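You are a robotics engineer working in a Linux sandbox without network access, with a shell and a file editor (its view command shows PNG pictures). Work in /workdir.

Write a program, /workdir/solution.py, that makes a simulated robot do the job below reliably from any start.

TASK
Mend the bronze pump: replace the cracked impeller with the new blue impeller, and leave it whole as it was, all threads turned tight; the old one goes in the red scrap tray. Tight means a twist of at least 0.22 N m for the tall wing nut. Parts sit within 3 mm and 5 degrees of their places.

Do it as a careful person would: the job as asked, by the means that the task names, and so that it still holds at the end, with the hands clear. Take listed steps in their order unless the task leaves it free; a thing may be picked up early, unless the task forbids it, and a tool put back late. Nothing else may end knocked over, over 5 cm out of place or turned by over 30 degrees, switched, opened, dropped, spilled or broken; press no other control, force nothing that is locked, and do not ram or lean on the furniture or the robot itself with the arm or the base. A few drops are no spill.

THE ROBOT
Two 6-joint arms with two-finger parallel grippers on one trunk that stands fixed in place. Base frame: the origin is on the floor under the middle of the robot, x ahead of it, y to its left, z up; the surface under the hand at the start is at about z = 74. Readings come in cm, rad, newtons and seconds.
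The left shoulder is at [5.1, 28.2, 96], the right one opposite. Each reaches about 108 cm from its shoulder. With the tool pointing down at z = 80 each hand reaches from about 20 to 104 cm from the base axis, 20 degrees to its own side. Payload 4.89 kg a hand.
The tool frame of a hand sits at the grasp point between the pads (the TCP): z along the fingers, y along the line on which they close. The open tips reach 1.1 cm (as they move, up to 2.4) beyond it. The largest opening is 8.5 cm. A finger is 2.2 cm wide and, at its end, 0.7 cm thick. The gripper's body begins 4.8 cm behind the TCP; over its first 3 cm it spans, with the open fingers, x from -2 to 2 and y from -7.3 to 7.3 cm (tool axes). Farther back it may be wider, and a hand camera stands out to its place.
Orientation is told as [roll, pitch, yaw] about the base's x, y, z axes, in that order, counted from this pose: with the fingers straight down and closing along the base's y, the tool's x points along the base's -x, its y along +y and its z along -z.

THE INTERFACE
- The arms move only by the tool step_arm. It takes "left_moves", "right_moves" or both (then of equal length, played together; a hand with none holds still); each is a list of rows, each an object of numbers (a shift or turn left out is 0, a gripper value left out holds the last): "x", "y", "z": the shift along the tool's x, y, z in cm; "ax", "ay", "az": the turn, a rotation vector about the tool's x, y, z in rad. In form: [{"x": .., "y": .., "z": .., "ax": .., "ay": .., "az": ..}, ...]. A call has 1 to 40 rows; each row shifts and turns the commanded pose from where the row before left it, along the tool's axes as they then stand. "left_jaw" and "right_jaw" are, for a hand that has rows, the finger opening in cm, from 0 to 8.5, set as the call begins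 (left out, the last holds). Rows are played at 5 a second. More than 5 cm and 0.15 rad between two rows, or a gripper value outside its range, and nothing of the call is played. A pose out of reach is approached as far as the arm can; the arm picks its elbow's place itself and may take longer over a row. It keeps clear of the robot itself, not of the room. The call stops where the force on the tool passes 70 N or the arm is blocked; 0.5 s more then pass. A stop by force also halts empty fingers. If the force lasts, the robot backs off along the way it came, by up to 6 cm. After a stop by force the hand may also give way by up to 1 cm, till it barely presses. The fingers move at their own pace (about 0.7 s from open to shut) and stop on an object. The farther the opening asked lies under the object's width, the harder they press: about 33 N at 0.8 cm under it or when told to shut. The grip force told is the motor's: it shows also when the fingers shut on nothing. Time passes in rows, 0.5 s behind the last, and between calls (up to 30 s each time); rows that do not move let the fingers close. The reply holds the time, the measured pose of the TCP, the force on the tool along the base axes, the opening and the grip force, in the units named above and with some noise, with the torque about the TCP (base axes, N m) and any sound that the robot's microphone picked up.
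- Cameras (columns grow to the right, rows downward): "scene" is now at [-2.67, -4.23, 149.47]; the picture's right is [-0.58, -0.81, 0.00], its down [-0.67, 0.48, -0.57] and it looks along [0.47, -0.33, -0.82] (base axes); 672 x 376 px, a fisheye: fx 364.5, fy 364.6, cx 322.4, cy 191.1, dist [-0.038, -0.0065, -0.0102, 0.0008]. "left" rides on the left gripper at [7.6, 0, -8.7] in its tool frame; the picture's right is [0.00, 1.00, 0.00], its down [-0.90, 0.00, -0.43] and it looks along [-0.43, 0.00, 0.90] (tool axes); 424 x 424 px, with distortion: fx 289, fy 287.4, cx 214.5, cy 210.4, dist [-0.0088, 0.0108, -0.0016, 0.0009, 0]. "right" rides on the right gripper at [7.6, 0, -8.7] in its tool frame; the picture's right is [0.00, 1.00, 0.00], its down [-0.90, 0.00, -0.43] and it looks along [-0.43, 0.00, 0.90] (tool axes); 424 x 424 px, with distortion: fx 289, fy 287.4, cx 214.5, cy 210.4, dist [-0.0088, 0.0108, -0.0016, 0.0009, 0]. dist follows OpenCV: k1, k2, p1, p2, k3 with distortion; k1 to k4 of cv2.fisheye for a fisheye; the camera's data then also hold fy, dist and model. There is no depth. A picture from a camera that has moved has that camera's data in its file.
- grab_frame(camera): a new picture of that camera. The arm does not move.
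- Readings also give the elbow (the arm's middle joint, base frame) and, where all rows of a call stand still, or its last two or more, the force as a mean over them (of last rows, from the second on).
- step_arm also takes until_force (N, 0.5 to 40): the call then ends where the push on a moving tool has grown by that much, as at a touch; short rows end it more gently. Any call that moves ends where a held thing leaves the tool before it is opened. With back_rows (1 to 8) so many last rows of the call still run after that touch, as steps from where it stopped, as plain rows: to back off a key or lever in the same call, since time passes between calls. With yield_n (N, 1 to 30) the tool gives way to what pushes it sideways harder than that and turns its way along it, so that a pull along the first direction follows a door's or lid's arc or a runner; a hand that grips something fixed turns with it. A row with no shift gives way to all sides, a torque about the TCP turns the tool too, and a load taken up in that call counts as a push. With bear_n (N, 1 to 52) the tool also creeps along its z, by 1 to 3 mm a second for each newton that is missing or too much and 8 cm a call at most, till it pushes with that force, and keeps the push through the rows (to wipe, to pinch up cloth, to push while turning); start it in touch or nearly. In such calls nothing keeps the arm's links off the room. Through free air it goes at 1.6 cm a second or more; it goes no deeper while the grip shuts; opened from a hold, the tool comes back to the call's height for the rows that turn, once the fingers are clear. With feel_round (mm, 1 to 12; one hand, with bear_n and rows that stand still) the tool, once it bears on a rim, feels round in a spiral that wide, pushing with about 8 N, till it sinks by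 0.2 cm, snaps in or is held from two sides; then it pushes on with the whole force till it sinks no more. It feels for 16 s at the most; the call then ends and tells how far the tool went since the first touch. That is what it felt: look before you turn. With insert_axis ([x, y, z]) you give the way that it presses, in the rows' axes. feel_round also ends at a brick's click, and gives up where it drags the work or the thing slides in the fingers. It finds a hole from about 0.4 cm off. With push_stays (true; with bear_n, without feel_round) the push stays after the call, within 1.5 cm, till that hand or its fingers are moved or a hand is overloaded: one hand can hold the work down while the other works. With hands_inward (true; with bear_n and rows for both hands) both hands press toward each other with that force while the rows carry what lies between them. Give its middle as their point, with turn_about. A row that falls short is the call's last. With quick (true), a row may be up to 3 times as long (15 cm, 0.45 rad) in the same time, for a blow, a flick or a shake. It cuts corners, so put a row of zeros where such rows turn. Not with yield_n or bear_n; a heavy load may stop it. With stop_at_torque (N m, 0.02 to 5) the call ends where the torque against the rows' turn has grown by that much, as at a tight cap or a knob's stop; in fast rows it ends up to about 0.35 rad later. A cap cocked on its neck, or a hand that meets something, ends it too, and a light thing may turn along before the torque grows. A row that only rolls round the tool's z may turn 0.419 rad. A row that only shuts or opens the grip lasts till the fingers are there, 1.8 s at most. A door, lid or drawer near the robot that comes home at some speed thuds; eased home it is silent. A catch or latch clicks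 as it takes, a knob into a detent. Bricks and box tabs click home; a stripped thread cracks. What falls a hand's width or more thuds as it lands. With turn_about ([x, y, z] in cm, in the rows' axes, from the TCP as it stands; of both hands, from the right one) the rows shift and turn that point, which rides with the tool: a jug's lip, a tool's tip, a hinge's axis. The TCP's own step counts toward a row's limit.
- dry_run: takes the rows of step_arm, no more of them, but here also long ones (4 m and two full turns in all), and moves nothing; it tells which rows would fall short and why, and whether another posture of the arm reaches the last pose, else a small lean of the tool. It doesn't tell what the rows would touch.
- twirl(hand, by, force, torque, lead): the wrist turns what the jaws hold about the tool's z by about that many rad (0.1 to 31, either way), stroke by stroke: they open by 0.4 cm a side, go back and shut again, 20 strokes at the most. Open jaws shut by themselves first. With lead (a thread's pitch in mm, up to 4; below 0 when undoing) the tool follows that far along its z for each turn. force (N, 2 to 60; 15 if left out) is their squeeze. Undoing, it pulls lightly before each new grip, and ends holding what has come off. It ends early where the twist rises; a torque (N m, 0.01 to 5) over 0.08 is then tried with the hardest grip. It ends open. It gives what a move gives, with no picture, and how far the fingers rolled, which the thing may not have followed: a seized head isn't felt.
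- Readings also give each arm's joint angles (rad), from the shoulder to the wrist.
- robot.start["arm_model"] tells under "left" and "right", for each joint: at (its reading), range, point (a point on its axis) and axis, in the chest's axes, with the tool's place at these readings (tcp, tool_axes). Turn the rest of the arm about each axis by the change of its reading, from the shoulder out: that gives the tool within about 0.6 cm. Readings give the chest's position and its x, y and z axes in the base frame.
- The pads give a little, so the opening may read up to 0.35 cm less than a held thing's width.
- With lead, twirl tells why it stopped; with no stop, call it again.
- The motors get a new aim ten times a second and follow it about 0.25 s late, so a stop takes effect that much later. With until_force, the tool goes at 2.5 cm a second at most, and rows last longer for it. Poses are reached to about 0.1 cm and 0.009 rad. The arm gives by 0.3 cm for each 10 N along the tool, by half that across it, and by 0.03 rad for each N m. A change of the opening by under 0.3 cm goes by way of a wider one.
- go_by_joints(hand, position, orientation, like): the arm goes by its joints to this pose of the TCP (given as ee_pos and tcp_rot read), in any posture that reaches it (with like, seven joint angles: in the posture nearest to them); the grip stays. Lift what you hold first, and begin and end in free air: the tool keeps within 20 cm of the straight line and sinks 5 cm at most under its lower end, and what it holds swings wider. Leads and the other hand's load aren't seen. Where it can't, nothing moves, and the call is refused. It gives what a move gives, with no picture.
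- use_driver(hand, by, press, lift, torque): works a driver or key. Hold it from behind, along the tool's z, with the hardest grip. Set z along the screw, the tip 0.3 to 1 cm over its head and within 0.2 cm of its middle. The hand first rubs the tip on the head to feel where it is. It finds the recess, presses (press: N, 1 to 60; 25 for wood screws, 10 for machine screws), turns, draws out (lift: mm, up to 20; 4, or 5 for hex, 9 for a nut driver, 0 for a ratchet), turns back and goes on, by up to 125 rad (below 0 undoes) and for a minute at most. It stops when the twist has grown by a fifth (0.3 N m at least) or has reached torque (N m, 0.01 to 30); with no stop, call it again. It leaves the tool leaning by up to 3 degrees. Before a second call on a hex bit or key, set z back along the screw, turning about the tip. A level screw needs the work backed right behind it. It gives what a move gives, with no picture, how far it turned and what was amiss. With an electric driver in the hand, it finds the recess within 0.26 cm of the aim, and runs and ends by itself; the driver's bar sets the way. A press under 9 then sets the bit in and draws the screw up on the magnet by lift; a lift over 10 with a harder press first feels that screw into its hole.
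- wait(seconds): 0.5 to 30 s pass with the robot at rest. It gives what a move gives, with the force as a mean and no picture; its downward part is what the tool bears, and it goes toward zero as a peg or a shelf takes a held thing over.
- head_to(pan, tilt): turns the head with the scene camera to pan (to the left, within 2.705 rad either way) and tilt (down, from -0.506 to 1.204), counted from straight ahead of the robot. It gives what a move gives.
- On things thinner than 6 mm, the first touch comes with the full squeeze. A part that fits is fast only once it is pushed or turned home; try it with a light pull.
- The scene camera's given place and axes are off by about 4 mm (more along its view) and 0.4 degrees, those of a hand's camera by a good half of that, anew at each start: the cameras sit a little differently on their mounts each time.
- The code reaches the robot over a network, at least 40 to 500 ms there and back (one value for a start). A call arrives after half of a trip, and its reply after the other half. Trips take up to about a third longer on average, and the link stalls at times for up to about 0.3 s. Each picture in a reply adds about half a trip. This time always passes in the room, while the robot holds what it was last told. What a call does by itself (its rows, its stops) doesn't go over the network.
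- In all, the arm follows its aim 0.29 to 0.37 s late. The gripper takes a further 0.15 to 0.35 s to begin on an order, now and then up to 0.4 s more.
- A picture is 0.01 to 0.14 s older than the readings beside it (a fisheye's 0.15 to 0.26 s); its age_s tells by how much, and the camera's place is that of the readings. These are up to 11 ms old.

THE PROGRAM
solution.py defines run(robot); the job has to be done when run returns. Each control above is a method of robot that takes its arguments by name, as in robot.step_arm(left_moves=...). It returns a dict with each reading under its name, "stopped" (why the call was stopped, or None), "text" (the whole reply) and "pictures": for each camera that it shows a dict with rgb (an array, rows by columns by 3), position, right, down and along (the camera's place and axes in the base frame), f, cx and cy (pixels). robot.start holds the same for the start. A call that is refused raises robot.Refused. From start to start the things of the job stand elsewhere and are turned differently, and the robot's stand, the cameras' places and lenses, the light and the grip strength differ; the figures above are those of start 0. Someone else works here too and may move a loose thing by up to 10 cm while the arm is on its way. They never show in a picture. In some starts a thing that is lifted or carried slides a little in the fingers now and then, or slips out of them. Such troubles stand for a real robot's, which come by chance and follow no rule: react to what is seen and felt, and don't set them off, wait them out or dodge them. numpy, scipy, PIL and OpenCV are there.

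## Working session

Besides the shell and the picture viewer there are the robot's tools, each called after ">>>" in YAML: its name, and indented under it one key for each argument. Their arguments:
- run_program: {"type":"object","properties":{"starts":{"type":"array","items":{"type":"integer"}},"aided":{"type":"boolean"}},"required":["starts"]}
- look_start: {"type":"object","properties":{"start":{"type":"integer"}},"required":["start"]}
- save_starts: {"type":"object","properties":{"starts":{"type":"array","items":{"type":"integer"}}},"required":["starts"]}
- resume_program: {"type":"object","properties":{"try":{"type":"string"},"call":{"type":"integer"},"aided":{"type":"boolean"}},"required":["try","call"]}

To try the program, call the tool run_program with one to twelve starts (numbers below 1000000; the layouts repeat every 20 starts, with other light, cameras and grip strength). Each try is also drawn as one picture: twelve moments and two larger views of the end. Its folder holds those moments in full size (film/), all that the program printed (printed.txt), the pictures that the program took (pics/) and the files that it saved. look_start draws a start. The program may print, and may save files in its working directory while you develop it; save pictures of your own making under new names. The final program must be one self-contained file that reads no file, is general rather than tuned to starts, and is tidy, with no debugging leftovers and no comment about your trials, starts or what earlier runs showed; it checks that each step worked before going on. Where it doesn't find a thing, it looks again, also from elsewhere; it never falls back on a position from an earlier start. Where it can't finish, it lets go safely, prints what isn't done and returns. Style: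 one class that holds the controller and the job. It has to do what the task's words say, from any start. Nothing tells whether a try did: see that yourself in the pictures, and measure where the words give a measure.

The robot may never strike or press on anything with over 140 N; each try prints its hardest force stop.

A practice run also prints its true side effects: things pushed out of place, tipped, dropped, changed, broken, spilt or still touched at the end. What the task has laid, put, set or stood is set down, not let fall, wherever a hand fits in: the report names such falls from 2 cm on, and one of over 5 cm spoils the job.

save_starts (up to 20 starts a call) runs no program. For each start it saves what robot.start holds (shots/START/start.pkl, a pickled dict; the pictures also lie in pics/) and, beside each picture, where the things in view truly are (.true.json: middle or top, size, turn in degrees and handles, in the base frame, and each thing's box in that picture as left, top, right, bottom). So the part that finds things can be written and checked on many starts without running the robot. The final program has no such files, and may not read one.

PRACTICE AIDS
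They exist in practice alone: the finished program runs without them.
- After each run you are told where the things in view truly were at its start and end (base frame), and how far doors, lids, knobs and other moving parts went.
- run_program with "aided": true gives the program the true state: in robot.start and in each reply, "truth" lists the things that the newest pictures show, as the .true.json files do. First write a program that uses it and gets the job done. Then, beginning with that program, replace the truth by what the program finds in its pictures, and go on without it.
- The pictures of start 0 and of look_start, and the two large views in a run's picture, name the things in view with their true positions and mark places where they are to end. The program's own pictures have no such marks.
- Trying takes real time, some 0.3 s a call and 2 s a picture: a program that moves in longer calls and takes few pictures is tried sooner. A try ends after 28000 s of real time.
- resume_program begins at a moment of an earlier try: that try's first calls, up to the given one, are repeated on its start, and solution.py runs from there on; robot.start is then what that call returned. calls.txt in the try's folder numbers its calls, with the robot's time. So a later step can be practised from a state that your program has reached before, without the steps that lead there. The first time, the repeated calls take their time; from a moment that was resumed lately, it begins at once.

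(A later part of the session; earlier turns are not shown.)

```bash
cd /workdir && cat src/c_move.py src/d_find.py
```

```text
    # ---------------------------------------------------------------- moving

    def read(self, name):
        return np.array(self.state[f"{self.hand}_{name}"], float)

    def pose(self):
        return np.r_[self.read("ee_pos"), self.read("tcp_rot")]

    def opening(self):
        return float(np.clip(self.read("grip_width"), 0, 8.5))

    def moves(self, rows):
        return {f"{self.hand}_moves": [dict(zip(("x", "y", "z", "ax", "ay", "az"), map(float, row))) for row in rows]}

    def play(self, rows, jaw=None, **options):
        """Plays rows of [shift, turn] in the tool's axes. Gives the reason if they were stopped."""
        if jaw is not None:
            options[f"{self.hand}_jaw"] = float(jaw)
        for first in range(0, len(rows), 40):
            self.state = self.robot.step_arm(**self.moves(rows[first:first + 40]), **options)
            stopped, part = self.state["stopped"], self.held
            if part and ("left the tool" in (stopped or "") or self.opening() < self.grip.width - 0.6):
                part.frame, part.astray, self.held = self.frame_of(part), True, None
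                raise RuntimeError(f"the {part.name} slipped out of the fingers")
            if stopped:
                return stopped
        return None

    def rows_to(self, *goals, pace=2.8, eased=True):
        """Rows from the measured pose through the goals, `pace` cm long on average."""
        poses = [self.pose()]
        for goal in goals:
            start, change = poses[-1], goal - poses[-1]
            count = int(max(norm(change[:3]) / pace, np.abs(change[3:]).sum() / 0.09)) + 1
            shares = np.arange(1, count + 1) / count
            poses += [start + change * share for share in ((1 - np.cos(PI * shares)) / 2 if eased else shares)]
        return rows_through(poses)

    def overreach(self, pose):
        """By how much a pose asks for more than the upper arm and the forearm span."""
        wrist, fingers = backed(pose, WRIST_BEHIND)[:3] - self.base(self.hand), hand_frame(pose)[:3, 2]
        lean = np.arctan2(fingers[:2] @ wrist[:2] / norm(wrist[:2]), -fingers[2])
        out = np.sqrt(max(0, wrist[:2] @ wrist[:2] - WRIST_ASIDE ** 2))
        return np.hypot(out - WRIST_LINK * np.cos(lean), wrist[2] - WRIST_LINK * np.sin(lean)) - ARM_SPAN

    def within_reach(self, pose):
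        """A pose, drawn in as far as the arm needs."""
        inward = np.r_[(self.base(self.hand) - pose[:3])[:2] / self.stretch(pose), 0, 0, 0, 0]
        while self.overreach(pose) > 0 and self.stretch(pose) > 30:
            pose = pose + 0.25 * inward
        return pose

    def can_reach(self, pose):
        """Whether the arm can bring the hand to this pose; for a leaning hand, the robot is asked as well."""
        if self.overreach(pose) > 0 or slant_of(hand_frame(pose)) < 0.2:
            return self.overreach(pose) <= 0
        rows = rows_through(np.vstack([np.linspace(self.pose(), backed(pose, 4), 9), pose]))
        return "fall short" not in self.robot.dry_run(**self.moves(rows))["text"]

    def move(self, *goals, jaw=None, pace=2.8):
        """Through free air."""
        stopped = self.play(self.rows_to(*goals, pace=pace) + [STILL], jaw)
        miss = np.abs(self.pose() - goals[-1])
        if stopped or miss[:3].max() > 0.8 or miss[3:].max() > 0.05:
            raise RuntimeError(f"the hand didn't get to {goals[-1].round(1)}: {stopped or 'it fell short'}")

    def settle(self, goal):
        """Takes out what a move has left over."""
        miss = np.abs(self.pose() - goal)
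        if miss[:3].max() > 0.12 or miss[3:].max() > 0.02:
            self.move(goal, pace=0.5)

    def feel_to(self, goal, force=3.0, pace=0.12):
        """Goes straight toward a pose till the push has grown by `force`. Tells whether it touched."""
        return self.play(self.rows_to(goal, pace=pace, eased=False) + [STILL], until_force=force) is not None

    def set_jaw(self, opening):
        self.play([STILL] * 4, opening)

    def gap(self, pose, opening, but=None):
        """How near the hand at this pose, with what it holds, comes to the table and the known things."""
        tool, but = hand_frame(pose), [but, self.held]
        least = self.clearance(hand_model(opening), tool, but)
        return min(least, self.clearance(self.held.shape, tool @ self.hold, but)) if self.held else least

    def travel(self, goal, jaw=None):
        """Up, across and down to a pose, no higher than it takes to clear the things on the way."""
        start, opening = self.pose(), max(self.opening(), jaw or 0)
        if self.overreach(goal) > 0.5:
            raise RuntimeError(f"{goal[:3].round(1)} is out of the {self.hand} arm's reach")
        height = max(start[Z], goal[Z])
        margin = min(1.0, self.gap(goal, opening) - 0.1) if goal[Z] >= start[Z] - 0.5 else 1.0
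        steps = 2 + int(norm(goal[:2] - start[:2]) / 1.5 + np.abs(goal - start)[3:].sum() / 0.25)
        for pose in np.linspace(start, goal, steps):
            while height < self.table + SAFE_HEIGHT and self.gap(pose + UP * (height - pose[Z]), opening) < margin:
                height += 0.5
        corners = [self.within_reach(end + UP * (height - end[Z])) for end in (start, goal) if height - end[Z] > 0.3]
        self.move(*corners, goal, jaw=jaw)

    def viewpoint(self, point, distance, yaw=0.0, pitch=0.0):
        """The hand's pose, within reach and clear of things, that has a point in the middle of its picture."""
        pose = np.array([0, 0, 0, 0, pitch, yaw])
        pose[:3] = point - carry(hand_frame(pose), CAMERA_PLACE + distance * CAMERA_ALONG)
        pose = self.within_reach(pose)
        if pose[Z] < self.table + SAFE_HEIGHT and self.gap(pose, 8.5) < 1:
            return self.viewpoint(point, distance + 2, yaw, pitch)
        return pose

    def withdraw(self):
        """Takes the hand up, aside and high, clear of the work and of the other arm."""
        base, high = self.base(self.hand), max(self.pose()[Z], self.table + SAFE_HEIGHT)
        self.move(self.within_reach(np.r_[self.pose()[:2], high, 0, 0, 0]),
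                  np.r_[base[:2] + [31, -2 * np.sign(base[Y])], self.table + REST_HEIGHT, 0, 0, 0])

    def use(self, hand):
        """Lets this hand work, with its camera calibrated; the other one keeps out of its way."""
        if hand != self.hand:
            self.hand = OTHER[hand]
            self.withdraw()
            self.hand = hand
        if hand not in self.mounts:
            self.calibrate()

    def hand_for(self, *things):
        """The hand to reach all these things with: the one at work if it well can, else the one that has it easier."""
        need = {hand: max(self.stretch(self.middle_of(thing), hand) for thing in things) for hand in OTHER}
        return self.hand if self.hand and need[self.hand] < REACH - 3 else min(OTHER, key=need.get)

    # ---------------------------------------------------------------- finding

    def believe(self, thing, at):
        if thing is self.held:
            self.hold = inv(hand_frame(self.pose())) @ at
        elif thing.fitted:
            thing.seat = inv(self.pump.frame) @ at
        else:
            thing.frame = at

    def track(self, view, thing, spread=1.5, freedom=ON_LEVEL):
        """Measures a thing anew near where it is believed to be. Tells whether it is there."""
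        at = self.frame_of(thing)
        if spread:
            turns = np.arange(-thing.period / 2, thing.period / 2, PI / 24) if thing.grip else (-0.1, 0, 0.1)
            _, at = self.scan(view, thing, [nudged(at, [0, 0, 0, 0, 0, turn], thing.shape.middle) for turn in turns],
                              spread)[0]
        at = self.refine([view], thing, at, freedom)
        there = self.quality(view, thing, at) > thing.sure
        if there:
            self.believe(thing, at)
        return there

    def middle_of(self, thing):
        return carry(self.frame_of(thing), thing.shape.middle)

    def spot(self, thing):
        """A first, rough place for a thing, from the scene camera; the head looks round if need be."""
        best = (0.0, None)
        for pan, tilt in ((None, None), (0.0, 0.9), (0.6, 0.9), (-0.6, 0.9)):
            if pan is not None:
                self.state = self.robot.head_to(pan=pan, tilt=tilt)
                self.state = self.robot.wait(seconds=0.5)
            if pan is not None or self.overview is None:
                self.overview = self.look("scene")
            best = ranked([best] + self.search([self.overview], thing))[0]
            if best[0] > (0.3 if thing.grip else 0.58):
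                break
        thing.frame = best[1]
        return thing.frame is not None

    def spot_leaflet(self):
        """Notes the leaflet, if one stands behind the pump, so as to keep clear of it."""
        behind = self.pump.frame[:3, 3] + [26, 0, 0]
        self.leaflet.frame = None
        _, at = self.scan(self.overview, self.leaflet, [frame(behind, (0, 0, yaw)) for yaw in np.arange(-8, 9) * 0.04], 21)[0]
        at = self.refine([self.overview], self.leaflet, at, ON_LEVEL)
        if self.quality(self.overview, self.leaflet, at) > self.leaflet.sure:
            self.leaflet.frame = at

    def views_for(self, thing, point, distance, yaws):
        """Views of a point from each of these yaws, with all that is known, other than this thing, blanked."""
        views = []
        for yaw in yaws:
            self.travel(self.viewpoint(point, distance, yaw), jaw=8.5)
            views.append(self.look())
            for other in (self.tray, self.new):
                if other is not thing and not other.fitted:
                    self.track(views[-1], other)
            self.blank_known(views[-1], thing)
        return views

    def examine(self, views, thing, point):
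        """How two close views show a thing to lie near this point: (rating, frame)."""
        rating, at = self.search(views, thing, point, 1 + thing.shape.radius / 2, 2, fallen=True)[0]
        if rating > thing.sure + 0.2 and self.clearance(thing.shape, at, [thing], table=False) > 0.4:
            return rating, at
        point = point if at is None else carry(at, thing.shape.middle)
        return ranked([(rating, at), self.fit_askew(views, thing, point)])[0]

    def hunt(self, thing, near):
        """Looks for a lost thing near where it was, then all round: from afar, then from close by. Gives its frame."""
        ahead, across = (-0.6, 0.6), (1.7, -1.7)
        best, examined = (max(thing.sure, 0.26), None), {ahead: [], across: []}
        for shift, yaws in (((0, 0), ahead), ((3, 0), across), ((-16, 0), ahead), ((0, 20), ahead), ((0, -20), ahead),
                            ((-18, 24), ahead), ((-18, -24), ahead), ((10, 14), across), ((10, -14), across)):
            outlook = np.r_[near[:2] + shift, self.table + 2]
            for rating, at in self.search(self.views_for(thing, outlook, 31, yaws), thing, outlook, 18, 4, True)[:3]:
                point = carry(at, thing.shape.middle) if rating > 0.1 else None
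                if point is None or any(norm(point - other) < thing.shape.radius for other in examined[yaws]):
                    continue
                examined[yaws].append(point)
                views = self.views_for(thing, point, 16 + thing.shape.radius, yaws[::-1])
                best = ranked([best, self.examine(views, thing, point)])[0]
                if best[0] > max(thing.sure + 0.1, 0.3):
                    return best[1]
        return best[1]

    def inspect(self, thing):
        """Brings the camera over where a thing is believed to be and measures it. Tells whether it is there."""
        for _ in range(3):
            believed = self.middle_of(thing)
            self.travel(self.viewpoint(believed, 18 if thing.grip else 26), jaw=thing.grip.open if thing.grip else 8.5)
            view = self.look()
            if thing.fitted and not self.track(view, self.pump):
                return False
            if not self.track(view, thing, spread=1.5 if tilt_of(self.frame_of(thing)) < 0.1 else 0):
                return False
            if norm(self.middle_of(thing) - believed) < 1:
                break
        return True

    def locate(self, thing):
        """Finds a thing: where it was, or else by looking round for it."""
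        if thing.fitted:
            if not self.inspect(thing):
                self.locate(self.pump)
                if not self.inspect(thing):
                    raise RuntimeError(f"the {thing.name} can't be made out on the pump")
            return
        if thing.frame is None and not self.spot(thing):
            raise RuntimeError(f"the {thing.name} is nowhere to be seen")
        if not thing.astray and self.inspect(thing):
            return
        last, thing.frame = thing.frame, None
        try:
            thing.frame = self.hunt(thing, last[:3, 3])
        finally:
            thing.astray = thing.frame is None
            thing.frame = last if thing.astray else thing.frame
        if thing.astray:
            raise LookupError(f"the {thing.name} is not found")

    def calibrate(self):
        """Measures where the hand's camera truly sits, and the table's height, from several views of the pump."""
        self.travel(self.viewpoint(self.middle_of(self.pump), 40), jaw=8.5)
        quality, at = self.search([self.look()], self.pump, self.pump.frame[:2, 3], 20)[0]
        if quality < 0.45:
            raise RuntimeError("the pump is not where it seemed to be")
        mount, views = np.eye(4), []
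        if not self.mounts:
            error = self.pump.frame[:3, 3] - at[:3, 3]
            for thing in self.things:
                if thing.frame is not None:
                    thing.frame = frame(-error) @ thing.frame
        self.pump.frame = at
        for distance, yaw, pitch in ((27, 0, 0), (22, 1.3, -0.2), (21, 0, -0.5), (22, -1.3, -0.2), (20, 0, 0.1)):
            self.travel(self.viewpoint(carry(at, np.array([0, 0, 5.0])), distance, yaw, pitch))
            views.append(self.look())
            views[-1].frame = views[-1].told @ mount
            at = self.refine(views, self.pump, at, ON_LEVEL, (9, 5, 3), mount)
        self.pump.frame = self.refine(views, self.pump, at, UPRIGHT, (3, 2, 2), mount)
        if min(self.quality(view, self.pump, self.pump.frame) for view in views) < 0.45:
            raise RuntimeError("the views of the pump don't agree")
        self.mounts[self.hand], self.table = mount, self.pump.frame[2, 3]
        for thing in self.things:
            if thing.frame is not None and len(self.mounts) == 1:
                thing.frame[2, 3] = self.table
```

```bash
cd /workdir && cat src/e_handle.py
```

```text
    # ---------------------------------------------------------------- handling

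    def upright_grasp(self, part, yaw=0.0):
        """The pose, as near to `yaw` as there is room, to take a part straight from above; None if that can't be."""
        at, grip = self.frame_of(part), part.grip
        yaws = yaw + np.arange(-6, 7) * PI / 12 if grip.yaw is None else yaw_of(at) + grip.yaw + np.arange(-2, 3) * PI
        for option in sorted(yaws[np.abs(yaws) < 2.0], key=lambda option: abs(option - yaw)):
            pose = np.r_[carry(at, np.array([0, 0, grip.height])), 0, 0, option]
            if part.fitted or (tilt_of(at) < 0.08 and self.can_reach(pose) and self.gap(pose, grip.open, part) > 0.3):
                return pose
        return None

    def pinches(self, part, rest):
        """Ways to take a part as it lies that let it be set down turned like `rest`: (cost, grip, the tool's frame)."""
        at = self.frame_of(part)
        rests = [set_on(part.shape, turned) @ inv(at) for turned in alike(part, rest)]
        for rank, grip in enumerate(part.grips):
            hand, reach = hand_model(grip.width), finger_reach(grip.width)
            for axis, lean in product(grip.axes @ at[:3, :3].T, np.linspace(-0.96, 0.96, 25)):
                yaw, roll = np.arctan2(-axis[X], axis[Y]), np.arcsin(np.clip(axis[Z], -1, 1))
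                roll -= np.clip(roll, -0.17, 0.17)
                if abs(yaw) > 2.0 or abs(roll) > 0.6:
                    continue
                pinch = frame(carry(at, grip.pinch), (0, 0, yaw)) @ frame(turn=(roll, 0, 0)) @ hand_frame(lean * np.eye(6)[PITCH])
                onward = min(rests, key=lambda onward: slant_of(onward @ pinch))
                slant = max(slant_of(pinch), slant_of(onward @ pinch))
                for depth, side in product((0.65, 0.45, 0.3, 0.17), (0, 1, -1)) if slant < 1.02 else ():
                    tool = pinch @ frame((side * (1.1 - depth), 0, depth - reach))
                    if min(carry(tool, hand.points)[:, 2].min() - self.table, carry(onward @ tool, hand.points)[:, 2].min()) > 0:
                        yield slant + 0.3 * abs(roll) + 0.03 * abs(yaw) + 0.1 * (rank + abs(side)) - depth, grip, tool

    def best_pinch(self, part, rests):
        """The best pinch that there is room for, for the first of the rests that has one: (grip, pose, rest) or None."""
        for rest in rests:
            for _, grip, tool in sorted(self.pinches(part, rest), key=lambda option: option[0]):
                pose = hand_pose(tool)
                if (all(np.abs(tool - missed)[:3, :3].max() > 0.25 for missed in part.missed)
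                        and self.gap(pose, grip.width + 0.3) > 0 and self.can_enter(pose, grip.open)):
                    return grip, pose, rest
        return None

    def can_enter(self, pose, opening):
        """Whether the hand can come down to this pose, the last of the way along its fingers."""
        way = [pose, backed(pose, 1.5)] + [backed(pose, 3) + rise * UP for rise in (0, 3, 6)]
        return (self.overreach(backed(pose, 4)) < 0 and all(self.gap(step, opening) > 0.08 for step in way)
                and self.can_reach(pose))

    @staticmethod
    def better_rests(part, at):
        """Upright; and for a part that is upside down, on its side."""
        return part.rests[:2 if tilt_of(at) > 2.0 else 1]

    def regrasp(self, part):
        """Betters a part that lies askew or hemmed in: it is stood up, turned half way, or moved to where there's room."""
        rests = self.better_rests(part, part.frame) + [part.frame]
        pinch = self.best_pinch(part, rests) if len(part.missed) < 2 else None
        if pinch is None:
            part.missed.clear()
            return self.drag(part)
        grip, pose, rest = pinch
        part.missed.append(hand_frame(pose))
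        self.grasp(part, grip, pose)
        part.missed.clear()
        self.park(rest)

    def drag(self, part):
        """Draws a part that no pinch gets hold of away from the pump, under the shut finger tips."""
        middle = self.middle_of(part)
        bearing = np.arctan2(*(middle - self.pump.frame[:3, 3])[[Y, X]])
        for turn, out, lean, yaw in product((0, 0.9, -0.9), (0, 0.7, 1.3), (0, -0.3, 0.3, -0.6, 0.6, -0.9, 0.9),
                                            (0, 0.5, -0.5, 1.0, -1.0, 1.6, -1.6)):
            away = np.array([np.cos(bearing + turn), np.sin(bearing + turn), 0, 0, 0, 0])
            pose = backed(np.r_[middle, 0, lean, yaw] + out * away, finger_reach(0))
            while self.gap(pose, 0) < 0.15 and pose[Z] < middle[Z] + 5:
                pose += 0.15 * UP
            low = pose - 0.45 * UP
            if (self.gap(low, 0) < 0 and all(self.gap(low + way * away, 0, part) > 0 for way in (0, 1.5, 3, 4.5))
                    and self.can_enter(pose, 0) and self.overreach(backed(pose + 4.5 * away, 4)) < 0):
                self.travel(backed(pose, 3), jaw=0)
                part.astray = True
                if self.feel_to(pose, force=2, pace=0.3) or self.feel_to(pose - UP, force=2, pace=0.06):
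                    self.feel_to(self.pose() + 4.5 * away - 0.1 * UP, force=12, pace=0.4)
                return self.move(backed(self.pose(), 4))
        raise RuntimeError(f"the fingers can't get at the {part.name}")

    def could_better(self, pose):
        """Whether the held part, if it were left where this pose has it, could be stood up from there."""
        part, self.held = self.held, None
        try:
            part.frame = hand_frame(pose) @ self.hold
            return tilt_of(part.frame) < 0.3 or self.best_pinch(part, self.better_rests(part, part.frame)) is not None
        finally:
            self.held = part

    def reach_round(self, part, grip, goal):
        """Brings the open fingers round a located part and makes sure that it is still there."""
        relation = inv(self.frame_of(part)) @ hand_frame(goal)
        self.travel(backed(goal, 3), jaw=grip.open)
        touched = self.feel_to(goal, force=4, pace=0.4)
        part.astray = not part.fitted
        if touched and norm((self.pose() - goal)[:3]) > 0.3:
            raise RuntimeError(f"the fingers met something on their way to the {part.name}")
        if not self.track(self.look(), part, spread=0):
            raise RuntimeError(f"the {part.name} is no longer between the fingers")
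        self.settle(self.pose() + 0.2 * UP if touched else hand_pose(self.frame_of(part) @ relation))

    def take(self, part, grip):
        """Notes that a grasped part now goes with the hand."""
        self.hold = inv(hand_frame(self.pose())) @ self.frame_of(part)
        self.hold[Y, 3] -= carry(self.hold, grip.pinch)[Y]
        self.held, self.grip, part.fitted, part.astray = part, grip, False, False

    def lift(self):
        """Raises the held part clear of the pump's studs, or of what else it rests on. Tells whether it came free."""
        foot = self.frame_of(self.held)[Z, 3] - self.table
        if foot < IMPELLER_SEAT - 0.4:
            self.move(self.pose() + 0.8 * UP, pace=0.4)
            return True
        goal = self.pose() + UP * max(0.6, STUD_TOP + 0.6 - foot)
        self.feel_to(goal, force=self.grip.pull, pace=self.grip.pull / 50)
        return self.pose()[Z] > goal[Z] - 0.3

    def grasp(self, part, grip, pose):
        """Takes a located part and lifts it free. Finger tips that must go very low first feel for the ground."""
        self.reach_round(part, grip, pose)
        if not part.fitted and self.gap(self.pose() - 0.3 * UP, grip.width, part) < 0:
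            if self.feel_to(self.pose() - 0.6 * UP, force=2, pace=0.06):
                self.move(backed(self.pose(), finger_reach(grip.width) - finger_reach(grip.open) + 0.08))
        self.set_jaw(grip.shut)
        if abs(self.opening() - grip.width) > 0.45:
            raise RuntimeError(f"the fingers missed the {part.name}")
        self.take(part, grip)
        if not self.lift():
            raise RuntimeError(f"the {part.name} is stuck")

    def release(self, height, fitted=False):
        """Lets go of a part that rests on a level at this height and sees that it stays there."""
        part, at = self.held, self.frame_of(self.held)
        turned = frame(turn=(0, 0, yaw_of(at))) if tilt_of(at) < 0.3 else at
        self.held, part.fitted = None, fitted
        self.believe(part, set_on(part.shape, turned, np.r_[carry(at, part.shape.middle)[:2], height]))
        self.set_jaw(self.grip.open)
        self.move(backed(self.pose(), 4))
        if not self.track(self.look(), part, spread=0):
            self.locate(part)

    def check_hold(self, view):
        """Measures how the held part sits in the fingers. Tells whether it has slid there."""
        part, believed = self.held, self.frame_of(self.held)
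        level = self.refine([view], part, believed, ON_LEVEL, (6, 4, 2, 2))
        free = self.refine([view], part, level, FREE, (6, 4, 2, 2))
        tipped = (self.quality(view, part, free) > self.quality(view, part, level) + 0.12
                  and norm(free[:3, 3] - believed[:3, 3]) < 0.4 * part.shape.radius)
        self.believe(part, free if tipped else level)
        return tipped or norm(level[:3, 3] - believed[:3, 3]) > 0.3

    def carrying_pose(self, at, yaw=0.0):
        """The hand's pose that puts the held part at a frame, or at one that is alike, with the yaw nearest to `yaw`."""
        return min((hand_pose(option @ inv(self.hold)) for option in alike(self.held, at)), key=lambda pose: abs(pose[YAW] - yaw))

    def placing_pose(self, spot, yaw=0.0, rest=np.eye(4)):
        """The hand's pose, with this yaw, that rests the held part on a level over `spot`, turned like `rest`."""
        tool = min((set_on(self.held.shape, turned) @ inv(self.hold) for turned in alike(self.held, rest)), key=slant_of)
        return hand_pose(frame(spot, (0, 0, yaw - hand_pose(tool)[YAW])) @ tool)

    def free_spot(self, rest):
        """The nearest bare patch of table that both arms reach and that suits the held part, and the hand's yaw there."""
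        part, line = self.held, np.arange(-28.0, 28.1, 1 if tilt_of(rest) < 0.3 else 3.5)
        spots = np.stack(np.meshgrid(line[line < 3], line, 0), -1).reshape(-1, 3) + self.pump.frame[:3, 3]
        spots = spots[(np.abs(self.stretch(spots) - 66) < 18) & (self.stretch(spots, OTHER[self.hand]) < REACH - 2)]
        for other in self.things:
            if other is not part and not other.fitted and other.frame is not None:
                outline = faces_of(carry(other.frame, other.shape.corners)[:, :2])
                spots = spots[distance_to([outline], spots[:, :2]) > part.shape.radius + 3]
        busy = (np.abs(self.edge_field(self.overview, 1))[1:-1, 1:-1] > 0.5) | np.any(
            list(self.overview.colours.values()), axis=0)
        patch = np.vstack([ring(share * (part.shape.radius + 1), 0) for share in (0.3, 0.65, 1)])
        for spot in spots[np.argsort(norm(spots - self.pose()[:3], axis=1))]:
            where = self.pixels(self.overview, carry(inv(self.overview.frame), patch + spot))
            column, row = np.clip(where.astype(int), 0, self.overview.size - 1).T
            for yaw in (0, 0.8, -0.8, 1.6, -1.6) if busy[row, column].mean() < 0.03 else ():
                pose = self.placing_pose(spot, yaw, rest)
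                if (self.overreach(backed(pose, 4)) < 0 and all(self.gap(pose + rise * UP, 6.6) > 0.9 for rise in (1.2, 5))
                        and self.could_better(pose) and self.can_reach(pose)):
                    return spot, yaw
        raise RuntimeError(f"there is no free place for the {part.name}")

    def lower_to(self, goal):
        """Lowers the held part, from just above the pose in which it should rest, till it does."""
        if self.pose()[Z] > goal[Z] + 0.9 and self.feel_to(goal + 0.7 * UP, force=4, pace=0.45):
            raise RuntimeError(f"the {self.held.name} met something on its way down")
        if not self.feel_to(goal - 1.6 * UP) or self.pose()[Z] > goal[Z] + 0.6:
            raise RuntimeError(f"the {self.held.name} didn't come to rest where it should")

    def park(self, rest=np.eye(4)):
        """Sets the held part on a free patch of the table."""
        spot, yaw = self.free_spot(rest)
        self.travel(self.placing_pose(spot, yaw, rest) + 1.5 * UP)
        if self.check_hold(self.look()):
            self.move(self.placing_pose(spot, yaw, rest) + 1.5 * UP)
        self.lower_to(self.placing_pose(spot, yaw, rest))
        self.release(self.table)

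    def pick(self, part, yaw=0.0):
        """Finds a part and takes it from straight above. One that can't be taken so is first stood where it can."""
        hand = self.hand
        self.locate(part)
        for _ in range(6):
            if part is self.new:
                yaw = wrap(yaw_of(self.frame_of(part)) - yaw_of(self.pump.frame @ part.seat), part.period)
            pose = self.upright_grasp(part, yaw)
            if pose is not None and self.can_reach(pose):
                return self.grasp(part, part.grip, pose)
            if self.hand_for(part) != hand:
                self.use(self.hand_for(part))
                self.locate(part)
            self.regrasp(part)
            self.use(hand)
            self.locate(part)
        raise RuntimeError(f"the {part.name} doesn't stay upright")

    def offer(self, entry, yaw=0.0):
        """Holds the held part true over its seat, with its foot just above the height `entry` of the pump.

        Gives the hand's pose for the part seated.
        """
        part = self.held
        lift = (entry + 0.8 - part.seat[Z, 3]) * UP
        self.travel(self.carrying_pose(self.pump.frame @ part.seat, yaw) + lift)
        for _ in range(4):
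            view = self.look()
            slid = self.check_hold(view)
            if not self.track(view, self.pump, spread=0):
                raise RuntimeError("the pump is no longer under the hand")
            goal = self.carrying_pose(self.pump.frame @ part.seat, self.pose()[YAW])
            far = norm((goal + lift - self.pose())[:3]) > 0.4
            self.settle(goal + lift)
            if not slid and not far:
                return goal
        raise RuntimeError(f"the {part.name} doesn't keep still in the fingers")
```

```bash
cd /workdir && cat src/f_job.py src/z_run.py mk.sh dev/dbg.py dev/x3.py dev/ed.py
```

```text
    # ---------------------------------------------------------------- threads

    def roll(self, yaw, jaw, rise=0.0, pace=0.39, **options):
        """Sets the jaw, then rolls the hand to a yaw while it rises by so much."""
        turn = yaw - self.pose()[YAW]
        count = int(abs(turn) / pace) + 1
        return self.play([STILL] * 4 + [np.array([0, 0, -rise, 0, 0, -turn]) / count] * count, jaw, **options)

    def over_stud(self, nut, height, yaw):
        return np.r_[carry(self.pump.frame, nut.seat[:3, 3] + [0, 0, height]), 0, 0, yaw]

    def spin(self, nut, grip, way, **options):
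        """One stroke on a nut: the open hand swings back, takes it and turns it up (1) or down (-1) its thread."""
        start = wrap(yaw_of(self.frame_of(nut)) + grip.yaw + 0.4 * way, PI) - 0.4 * way
        self.roll(start, grip.open)
        self.settle(self.over_stud(nut, grip.height, start))
        start, lead = self.pose()[YAW], THREAD_PITCH / (2 * PI)
        stopped = self.roll(way * SWING, grip.shut, lead * (way * SWING - start), **options)
        pried = np.arcsin(np.clip((self.opening() - grip.width) / 2.4, 0, 1)) if grip is WING_FLATS else 0
        turned = self.pose()[YAW] - start - way * pried
        nut.seat = nudged(nut.seat, [0, 0, lead * turned, 0, 0, turned])
        if not stopped and abs(self.opening() - grip.width) > 0.3:
            raise RuntimeError(f"the fingers lost the wings of the {nut.name}")
        return stopped

    def approach(self, nut):
        self.locate(nut)
        self.reach_round(nut, WING_TIPS, self.upright_grasp(nut))

    def note_threaded(self):
        """Notes that the nut in the fingers is held by the first turn of its thread."""
        nut, turned = self.held, yaw_of(self.frame_of(self.held)) - yaw_of(self.pump.frame)
        nut.seat = frame((*nut.seat[:2, 3], THREAD_TOP - THREAD_PITCH / 2), (0, 0, turned))
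        self.held, nut.fitted = None, True

    def leave_nut(self):
        self.set_jaw(WING_TIPS.open)
        self.move(self.pose() + 4 * UP)

    def unscrew(self, nut):
        """Ends with the nut in the fingers, clear of its stud."""
        self.approach(nut)
        for _ in range(20):
            near_top = nut.seat[Z, 3] > THREAD_TOP - 2 * THREAD_PITCH
            if self.spin(nut, WING_TIPS if near_top else WING_FLATS, 1, stop_at_torque=0.9):
                raise RuntimeError(f"the {nut.name} doesn't turn")
            if near_top:
                self.take(nut, WING_TIPS)
                self.hold[:3, 3] = 0, 0, WING_TIPS.height
                if self.lift():
                    return
                self.held, nut.fitted = None, True
        raise RuntimeError(f"the {nut.name} doesn't come off")

    def start_thread(self, nut):
        """Sets a nut on its stud and turns it till the thread holds it."""
        self.pick(nut)
        stud = nut.seat[:2, 3].copy()
        for _ in range(3):
            nut.seat = frame((*stud, THREAD_TOP), (0, 0, SWING + nut.grip.yaw - yaw_of(self.pump.frame)))
            entered = self.offer(STUD_TOP, SWING)
            if not self.feel_to(entered - 0.5 * UP):
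                raise RuntimeError(f"the {nut.name} missed its stud")
            if self.pose()[Z] > entered[Z] + 0.22:
                self.play([STILL] * 2, bear_n=6, feel_round=5)
            self.roll(-SWING, None, pace=0.25, bear_n=4)
            self.play([-0.12 * UP])
            if not self.lift():
                return self.note_threaded()
        raise RuntimeError(f"the {nut.name} doesn't take the thread")

    # ---------------------------------------------------------------- the job

    def survey(self):
        self.overview = None
        for thing in (self.pump, self.tray, self.new):
            if not self.spot(thing):
                raise RuntimeError(f"the {thing.name} is nowhere to be seen")
        self.spot_leaflet()
        self.use(self.hand_for(self.pump, self.tray, self.new))

    def take_off(self, part):
        if part.fitted and part is not self.cover:
            self.unscrew(part)
        else:
            self.pick(part)
        self.park()

    def scrapped(self):
        place = carry(inv(self.tray.frame), self.middle_of(self.old))
        return not self.old.astray and (np.abs(place) < (4.0, 5.0, 3.6)).all()

    def scrap(self):
        self.locate(self.tray)
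        if not self.old.fitted:
            self.locate(self.old)
            if self.scrapped():
                return
        self.use(self.hand_for(self.tray))
        self.pick(self.old)
        self.new.seat = frame((0, 0, IMPELLER_SEAT), (0, 0, yaw_of(self.old.seat)))
        self.travel(self.placing_pose(self.tray.frame[:3, 3]) + 4.2 * UP)
        view = self.look()
        self.check_hold(view)
        if not self.track(view, self.tray):
            raise RuntimeError("the scrap tray is no longer under the hand")
        goal = self.placing_pose(self.tray.frame[:3, 3]) + TRAY_FLOOR * UP
        self.move(goal + 3.8 * UP)
        self.lower_to(goal)
        self.release(self.table + TRAY_FLOOR)
        if not self.scrapped():
            raise RuntimeError("the old impeller is not in the scrap tray")

    def press_home(self, seated):
        """Lowers the held part over its shaft or studs, rocking it where it sticks. Tells whether it got home."""
        self.feel_to(seated - 0.4 * UP, force=5, pace=0.2)
        rock = np.array([0, 0, 0, 0, 0, 0.05])
        for push in (12, 12, 18, 24, 24):
            before = self.pose()[Z]
            if before < seated[Z] + 0.15 and self.read("force")[Z] > 6:
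                break
            give = hand_frame(self.pose())[:3, :3].T @ (0.02 * self.read("force") * [1, 1, 0])
            self.play([np.r_[give, 0, 0, 0]] + [rock, -rock, -rock, rock] * 3, bear_n=push)
            if self.pose()[Z] > before - 0.05:
                break
        return self.pose()[Z] < seated[Z] + 0.15

    def seat(self, part, entry):
        self.pick(part)
        part.seat = frame((0, 0, IMPELLER_SEAT if part is self.new else COVER_SEAT), (0, 0, yaw_of(part.seat)))
        for _ in range(3):
            seated = self.offer(entry)
            if self.press_home(seated):
                return self.release(self.table + part.seat[Z, 3], fitted=True)
            if not self.lift():
                break
        raise RuntimeError(f"the {part.name} doesn't go home")

    def screw_on(self, nut):
        if nut.fitted:
            self.approach(nut)
        else:
            self.start_thread(nut)
        for _ in range(20):
            if self.spin(nut, WING_FLATS, -1, pace=0.25, stop_at_torque=SNUG) and nut.seat[Z, 3] < NUT_SEAT + 0.2:
                return self.leave_nut()
        raise RuntimeError(f"the {nut.name} doesn't run down")

    def tighten(self, nut):
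        """Turns a nut down till it resists, then on in small steps, with the twist measured at rest."""
        self.approach(nut)
        for _ in range(6):
            if self.spin(nut, WING_FLATS, -1, pace=0.1, stop_at_torque=TIGHTEN_TO - 0.1):
                for _ in range(12):
                    self.play([np.array([0, 0, 0, 0, 0, 0.04]), STILL, STILL])
                    nut.seat, twist = nudged(nut.seat, [0, 0, 0, 0, 0, -0.04]), self.read("moment")[Z]
                    if twist > TIGHTEN_TO:
                        print(f"The {nut.name} holds a twist of {twist:.2f} N m.")
                        return self.leave_nut()
        raise RuntimeError(f"the {nut.name} doesn't get tight")

    def let_go(self):
        """Leaves the held part on whatever is under it."""
        part = self.held
        self.feel_to(self.pose() - UP * (self.frame_of(part)[Z, 3] - self.table + 2), pace=0.3)
        part.frame, part.astray, self.held = self.frame_of(part), True, None

    def recover(self):
        """Gets the hand free and empty after a setback."""
        if self.held:
            try:
                if self.lift():
                    at = self.frame_of(self.held)
                    return self.park(self.held.rests[0] if tilt_of(at) < 0.5 else at)
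                if self.grip is WING_TIPS and self.frame_of(self.held)[Z, 3] > self.table + NUT_SEAT:
                    self.note_threaded()
            except self.setbacks as setback:
                print(f"While trying to set it down: {setback}")
        if self.held:
            self.let_go()
        self.set_jaw(min(8.5, self.opening() + 1.3))
        self.feel_to(backed(self.pose(), 5), force=10, pace=0.5)

    def run(self):
        steps = [("find the pump, the tray and the new impeller", self.survey)]
        steps += [(f"take off the {part.name}", partial(self.take_off, part)) for part in self.nuts + [self.cover]]
        steps += [("put the old impeller in the scrap tray", self.scrap),
                  ("fit the new impeller", partial(self.seat, self.new, SHAFT_TOP)),
                  ("put the cover back", partial(self.seat, self.cover, STUD_TOP))]
        steps += [(f"screw on the {nut.name}", partial(self.screw_on, nut)) for nut in self.nuts]
        steps += [(f"tighten the {nut.name}", partial(self.tighten, nut)) for nut in self.nuts]
        for index, (name, step) in enumerate(steps):
            if not self.attempt(name, step):
                print("Not done:", "; ".join(name for name, _ in steps[index:]))
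                break
        else:
            print("The pump is mended.")
        if self.hand:
            self.attempt("take the hand clear", self.withdraw)

    def attempt(self, name, step, tries=7):
        """Does a step, again after each setback. Tells whether it was done; either way the hand ends empty."""
        for _ in range(tries):
            try:
                if self.mounts and step != self.withdraw:
                    self.use(self.hand_for(self.pump))
                step()
                return True
            except self.setbacks as setback:
                print(f"While trying to {name}: {setback}")
            for _ in range(2 if self.hand else 0):
                try:
                    self.recover()
                    break
                except self.setbacks as setback:
                    print(f"While freeing the hand: {setback}")
        return False


def run(robot):
    PumpMender(robot).run()
#!/bin/sh
cd /workdir
if [ "$1" = final ]; then cat src/[a-z]_*.py > solution.py; else cat src/[a-y]_*.py dev/dbg.py $@ > solution.py; fi
python3 -c "import solution" && wc -l solution.py


import time, traceback, pickle, sys
NAMES={'pump':'bronze pump body','scrap tray':'red scrap tray','cover':'brass cover','leaflet':'leaflet','new impeller':'blue impeller','old impeller':'cracked impeller','first wing nut':'tall wing nut','second wing nut':'tall wing nut'}
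class Dbg(PumpMender):
    def __init__(s,robot):
        s.f=open('log.txt','w'); s.truth=[]; s.n=0; s.pic=0; s.depth=0; s.snap={}
        outer=s
        class R:
            start=robot.start; Refused=robot.Refused
            def __getattr__(self,k):
                def f(**a):
                    r=getattr(robot,k)(**a); outer.n+=1
                    if k=='grab_frame': outer.truth=r.get('truth',[]); outer.pic=outer.n
                    return r
                return f
        super().__init__(R())
    def log(s,*a):
        s.f.write(f"{s.n:4d} {s.state['t']:6.1f} "+' '*s.depth+' '.join(str(np.round(x,3).tolist()) if isinstance(x,(np.ndarray,float,np.floating)) else str(x) for x in a)+'\n'); s.f.flush()
    def play(s,rows,jaw=None,**o):
        try: return super().play(rows,jaw,**o)
        finally:
            snd=[l for l in s.state['text'].split('\n') if 'sound' in l.lower() or 'heard' in l.lower() or ('feel_round' in o and not l.startswith(('left','right','chest','head','t:')))]
            s.log('play',len(rows),jaw,o or '',s.pose(),'F',s.read('force'),'Mz',s.read('moment')[2],'w',s.opening(),'g',s.read('grasp_force'),s.state['stopped'] or '',*snd)
    def err(s,thing,at):
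        c=[t for t in s.truth if (t['name']==NAMES[thing.name] or (thing is s.old and 'impeller' in t['name'] and 'blue' not in t['name'])) and 'centre' in t]
        if not c or at is None: return ''
        mid=carry(at,np.array([0,0,{'pump':4.05,'scrap tray':1.6,'cover':.9}.get(thing.name,1.8 if 'imp' in thing.name else 1.45)]))
        t=min(c,key=lambda t:norm(mid-t['centre']))
        return f"err {np.round(mid-t['centre'],2).tolist()} yaw {np.degrees(wrap(yaw_of(at)-np.radians(t['yaw']),thing.period)):.1f} tilt {np.degrees(tilt_of(at)):.1f}/{t['tilt']} true {t['centre']} {t['yaw']}"
    def quality(s,view,thing,at,enough=0.35):
        q=super().quality(view,thing,at,enough)
        if enough==0.35: s.log('  q',thing.name,round(float(q),2),at[:3,3],'pic',s.pic,s.err(thing,at))
        return q
    def search(s,views,thing,*a,**k):
        t0=time.process_time(); r=super().search(views,thing,*a,**k); q,at=r[0]
        s.log('  search',thing.name,round(float(q),2),None if at is None else at[:3,3],'pic',s.pic,s.err(thing,at),'cpu',round(time.process_time()-t0,1)); return r
    def fit_askew(s,views,thing,*a,**k):
        t0=time.process_time(); q,at=super().fit_askew(views,thing,*a,**k)
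        s.log('  askew',thing.name,round(float(q),2),at[:3,3],'pic',s.pic,s.err(thing,at),'cpu',round(time.process_time()-t0,1)); return q,at
    def best_pinch(s,part,rests,*a):
        r=super().best_pinch(part,rests,*a)
        if r and sys._getframe(1).f_code.co_name!='could_better': s.log('  regrasp',part.name,'width',r[0].width,r[1],'tilt',tilt_of(s.frame_of(part)),'->',tilt_of(r[2]))
        return r
    def check_hold(s,view):
        b=s.frame_of(s.held); s.log('  hold before',s.held.name,s.err(s.held,b)); r=super().check_hold(view)
        s.log('  hold after',r,s.err(s.held,s.frame_of(s.held))); return r
    def calibrate(s):
        super().calibrate(); m=s.mounts[s.hand]; s.log('mount',s.hand,m[:3,3],np.degrees(Rotation.from_matrix(m[:3,:3]).as_rotvec()),'table',s.table)
    def dump(s):
        s.snap[s.n]=pickle.loads(pickle.dumps(dict(table=s.table,hand=s.hand,mounts=s.mounts,things=[(t.frame,t.seat,t.fitted) for t in s.things])))
        pickle.dump(s.snap,open('snap.pkl','wb'))
    def attempt(s,name,step,*a,**k):
        s.log('=====',name); s.dump()
        def st():
            try: return step()
            except (RuntimeError,LookupError) as e: s.log('!!!!!',e); s.dump(); raise
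        return super().attempt(name,st,*a,**k)
for _n in ('locate','inspect','reach_round','park','offer','unscrew','start_thread','recover','lift','release','spot','hunt','pick','let_go','drag'):
    def _w(n):
        def f(s,*a,**k):
            s.log('>',n,*[getattr(x,'name','') for x in a]); s.depth+=1
            try: r=getattr(PumpMender,n)(s,*a,**k)
            finally: s.depth-=1
            if r is not None and n not in ('offer','hunt'): s.log('<',n,r)
            return r
        return f
    setattr(Dbg,_n,_w(_n))
def run(robot):
    d=Dbg(robot)
    try: d.run()
    except Exception: d.log(traceback.format_exc()); print(traceback.format_exc()[-600:])
    print('t',d.state['t'],'calls',d.n,'cpu',round(time.process_time()))
class Drop(Dbg):
    def __init__(s,robot):
        super().__init__(robot); s.rng=np.random.default_rng(int(abs(robot.start['left_force'][0]*1000+robot.start['right_force'][1]*7919+np.asarray(robot.start['pictures']['scene']['rgb']).sum())%1e9)); s.left=0
    def attempt(s,name,step,*a,**k):
        s.left=int(s.rng.random()<0.75); return super().attempt(name,step,*a,**k)
    def regrasp(s,part):
        if not getattr(s,'dragged',0) and tilt_of(part.frame)>0.3 and norm((part.frame-s.pump.frame)[:2,3])<10 and s.rng.random()<0.5:
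            s.dragged=1; part.missed[:]=[np.eye(4)]*2; s.log('DROP forced drag')
        return super().regrasp(part)
    def move(s,*goals,jaw=None,pace=2.8):
        if s.held and s.left and norm((goals[-1]-s.pose())[:3])>6:
            s.left-=1; rows=s.rows_to(*goals,pace=pace); k=int(len(rows)*s.rng.uniform(0.2,0.7))+1
            s.play(rows[:k]); part=s.held; part.frame,part.astray,s.held=s.frame_of(part),True,None
            s.log('DROP',part.name,part.frame[:3,3]); s.play([0.3*r for r in rows[k:k+2]]+[STILL],s.opening()+1.0)
            raise RuntimeError(f'the {part.name} was let fall for practice')
        return super().move(*goals,jaw=jaw,pace=pace)
def run(robot):
    d=Drop(robot)
    try: d.run()
    except Exception: d.log(traceback.format_exc()); print(traceback.format_exc()[-600:])
    print('t',d.state['t'],'calls',d.n,'cpu',round(time.process_time()))
def sub(f,a,b):
    f='/workdir/'+f; s=open(f).read(); assert a in s,(f,a); open(f,'w').write(s.replace(a,b,1))
def block(f,a,b,new):
    f='/workdir/'+f; s=open(f).read(); i=s.index(a); j=s.index(b,i) if b else len(s); open(f,'w').write(s[:i]+new+s[j:])
A,B,C,D,E,F,G='src/a_geom.py','src/b_see.py','src/c_move.py','src/d_find.py','src/e_handle.py','src/f_job.py','dev/dbg.py'
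```

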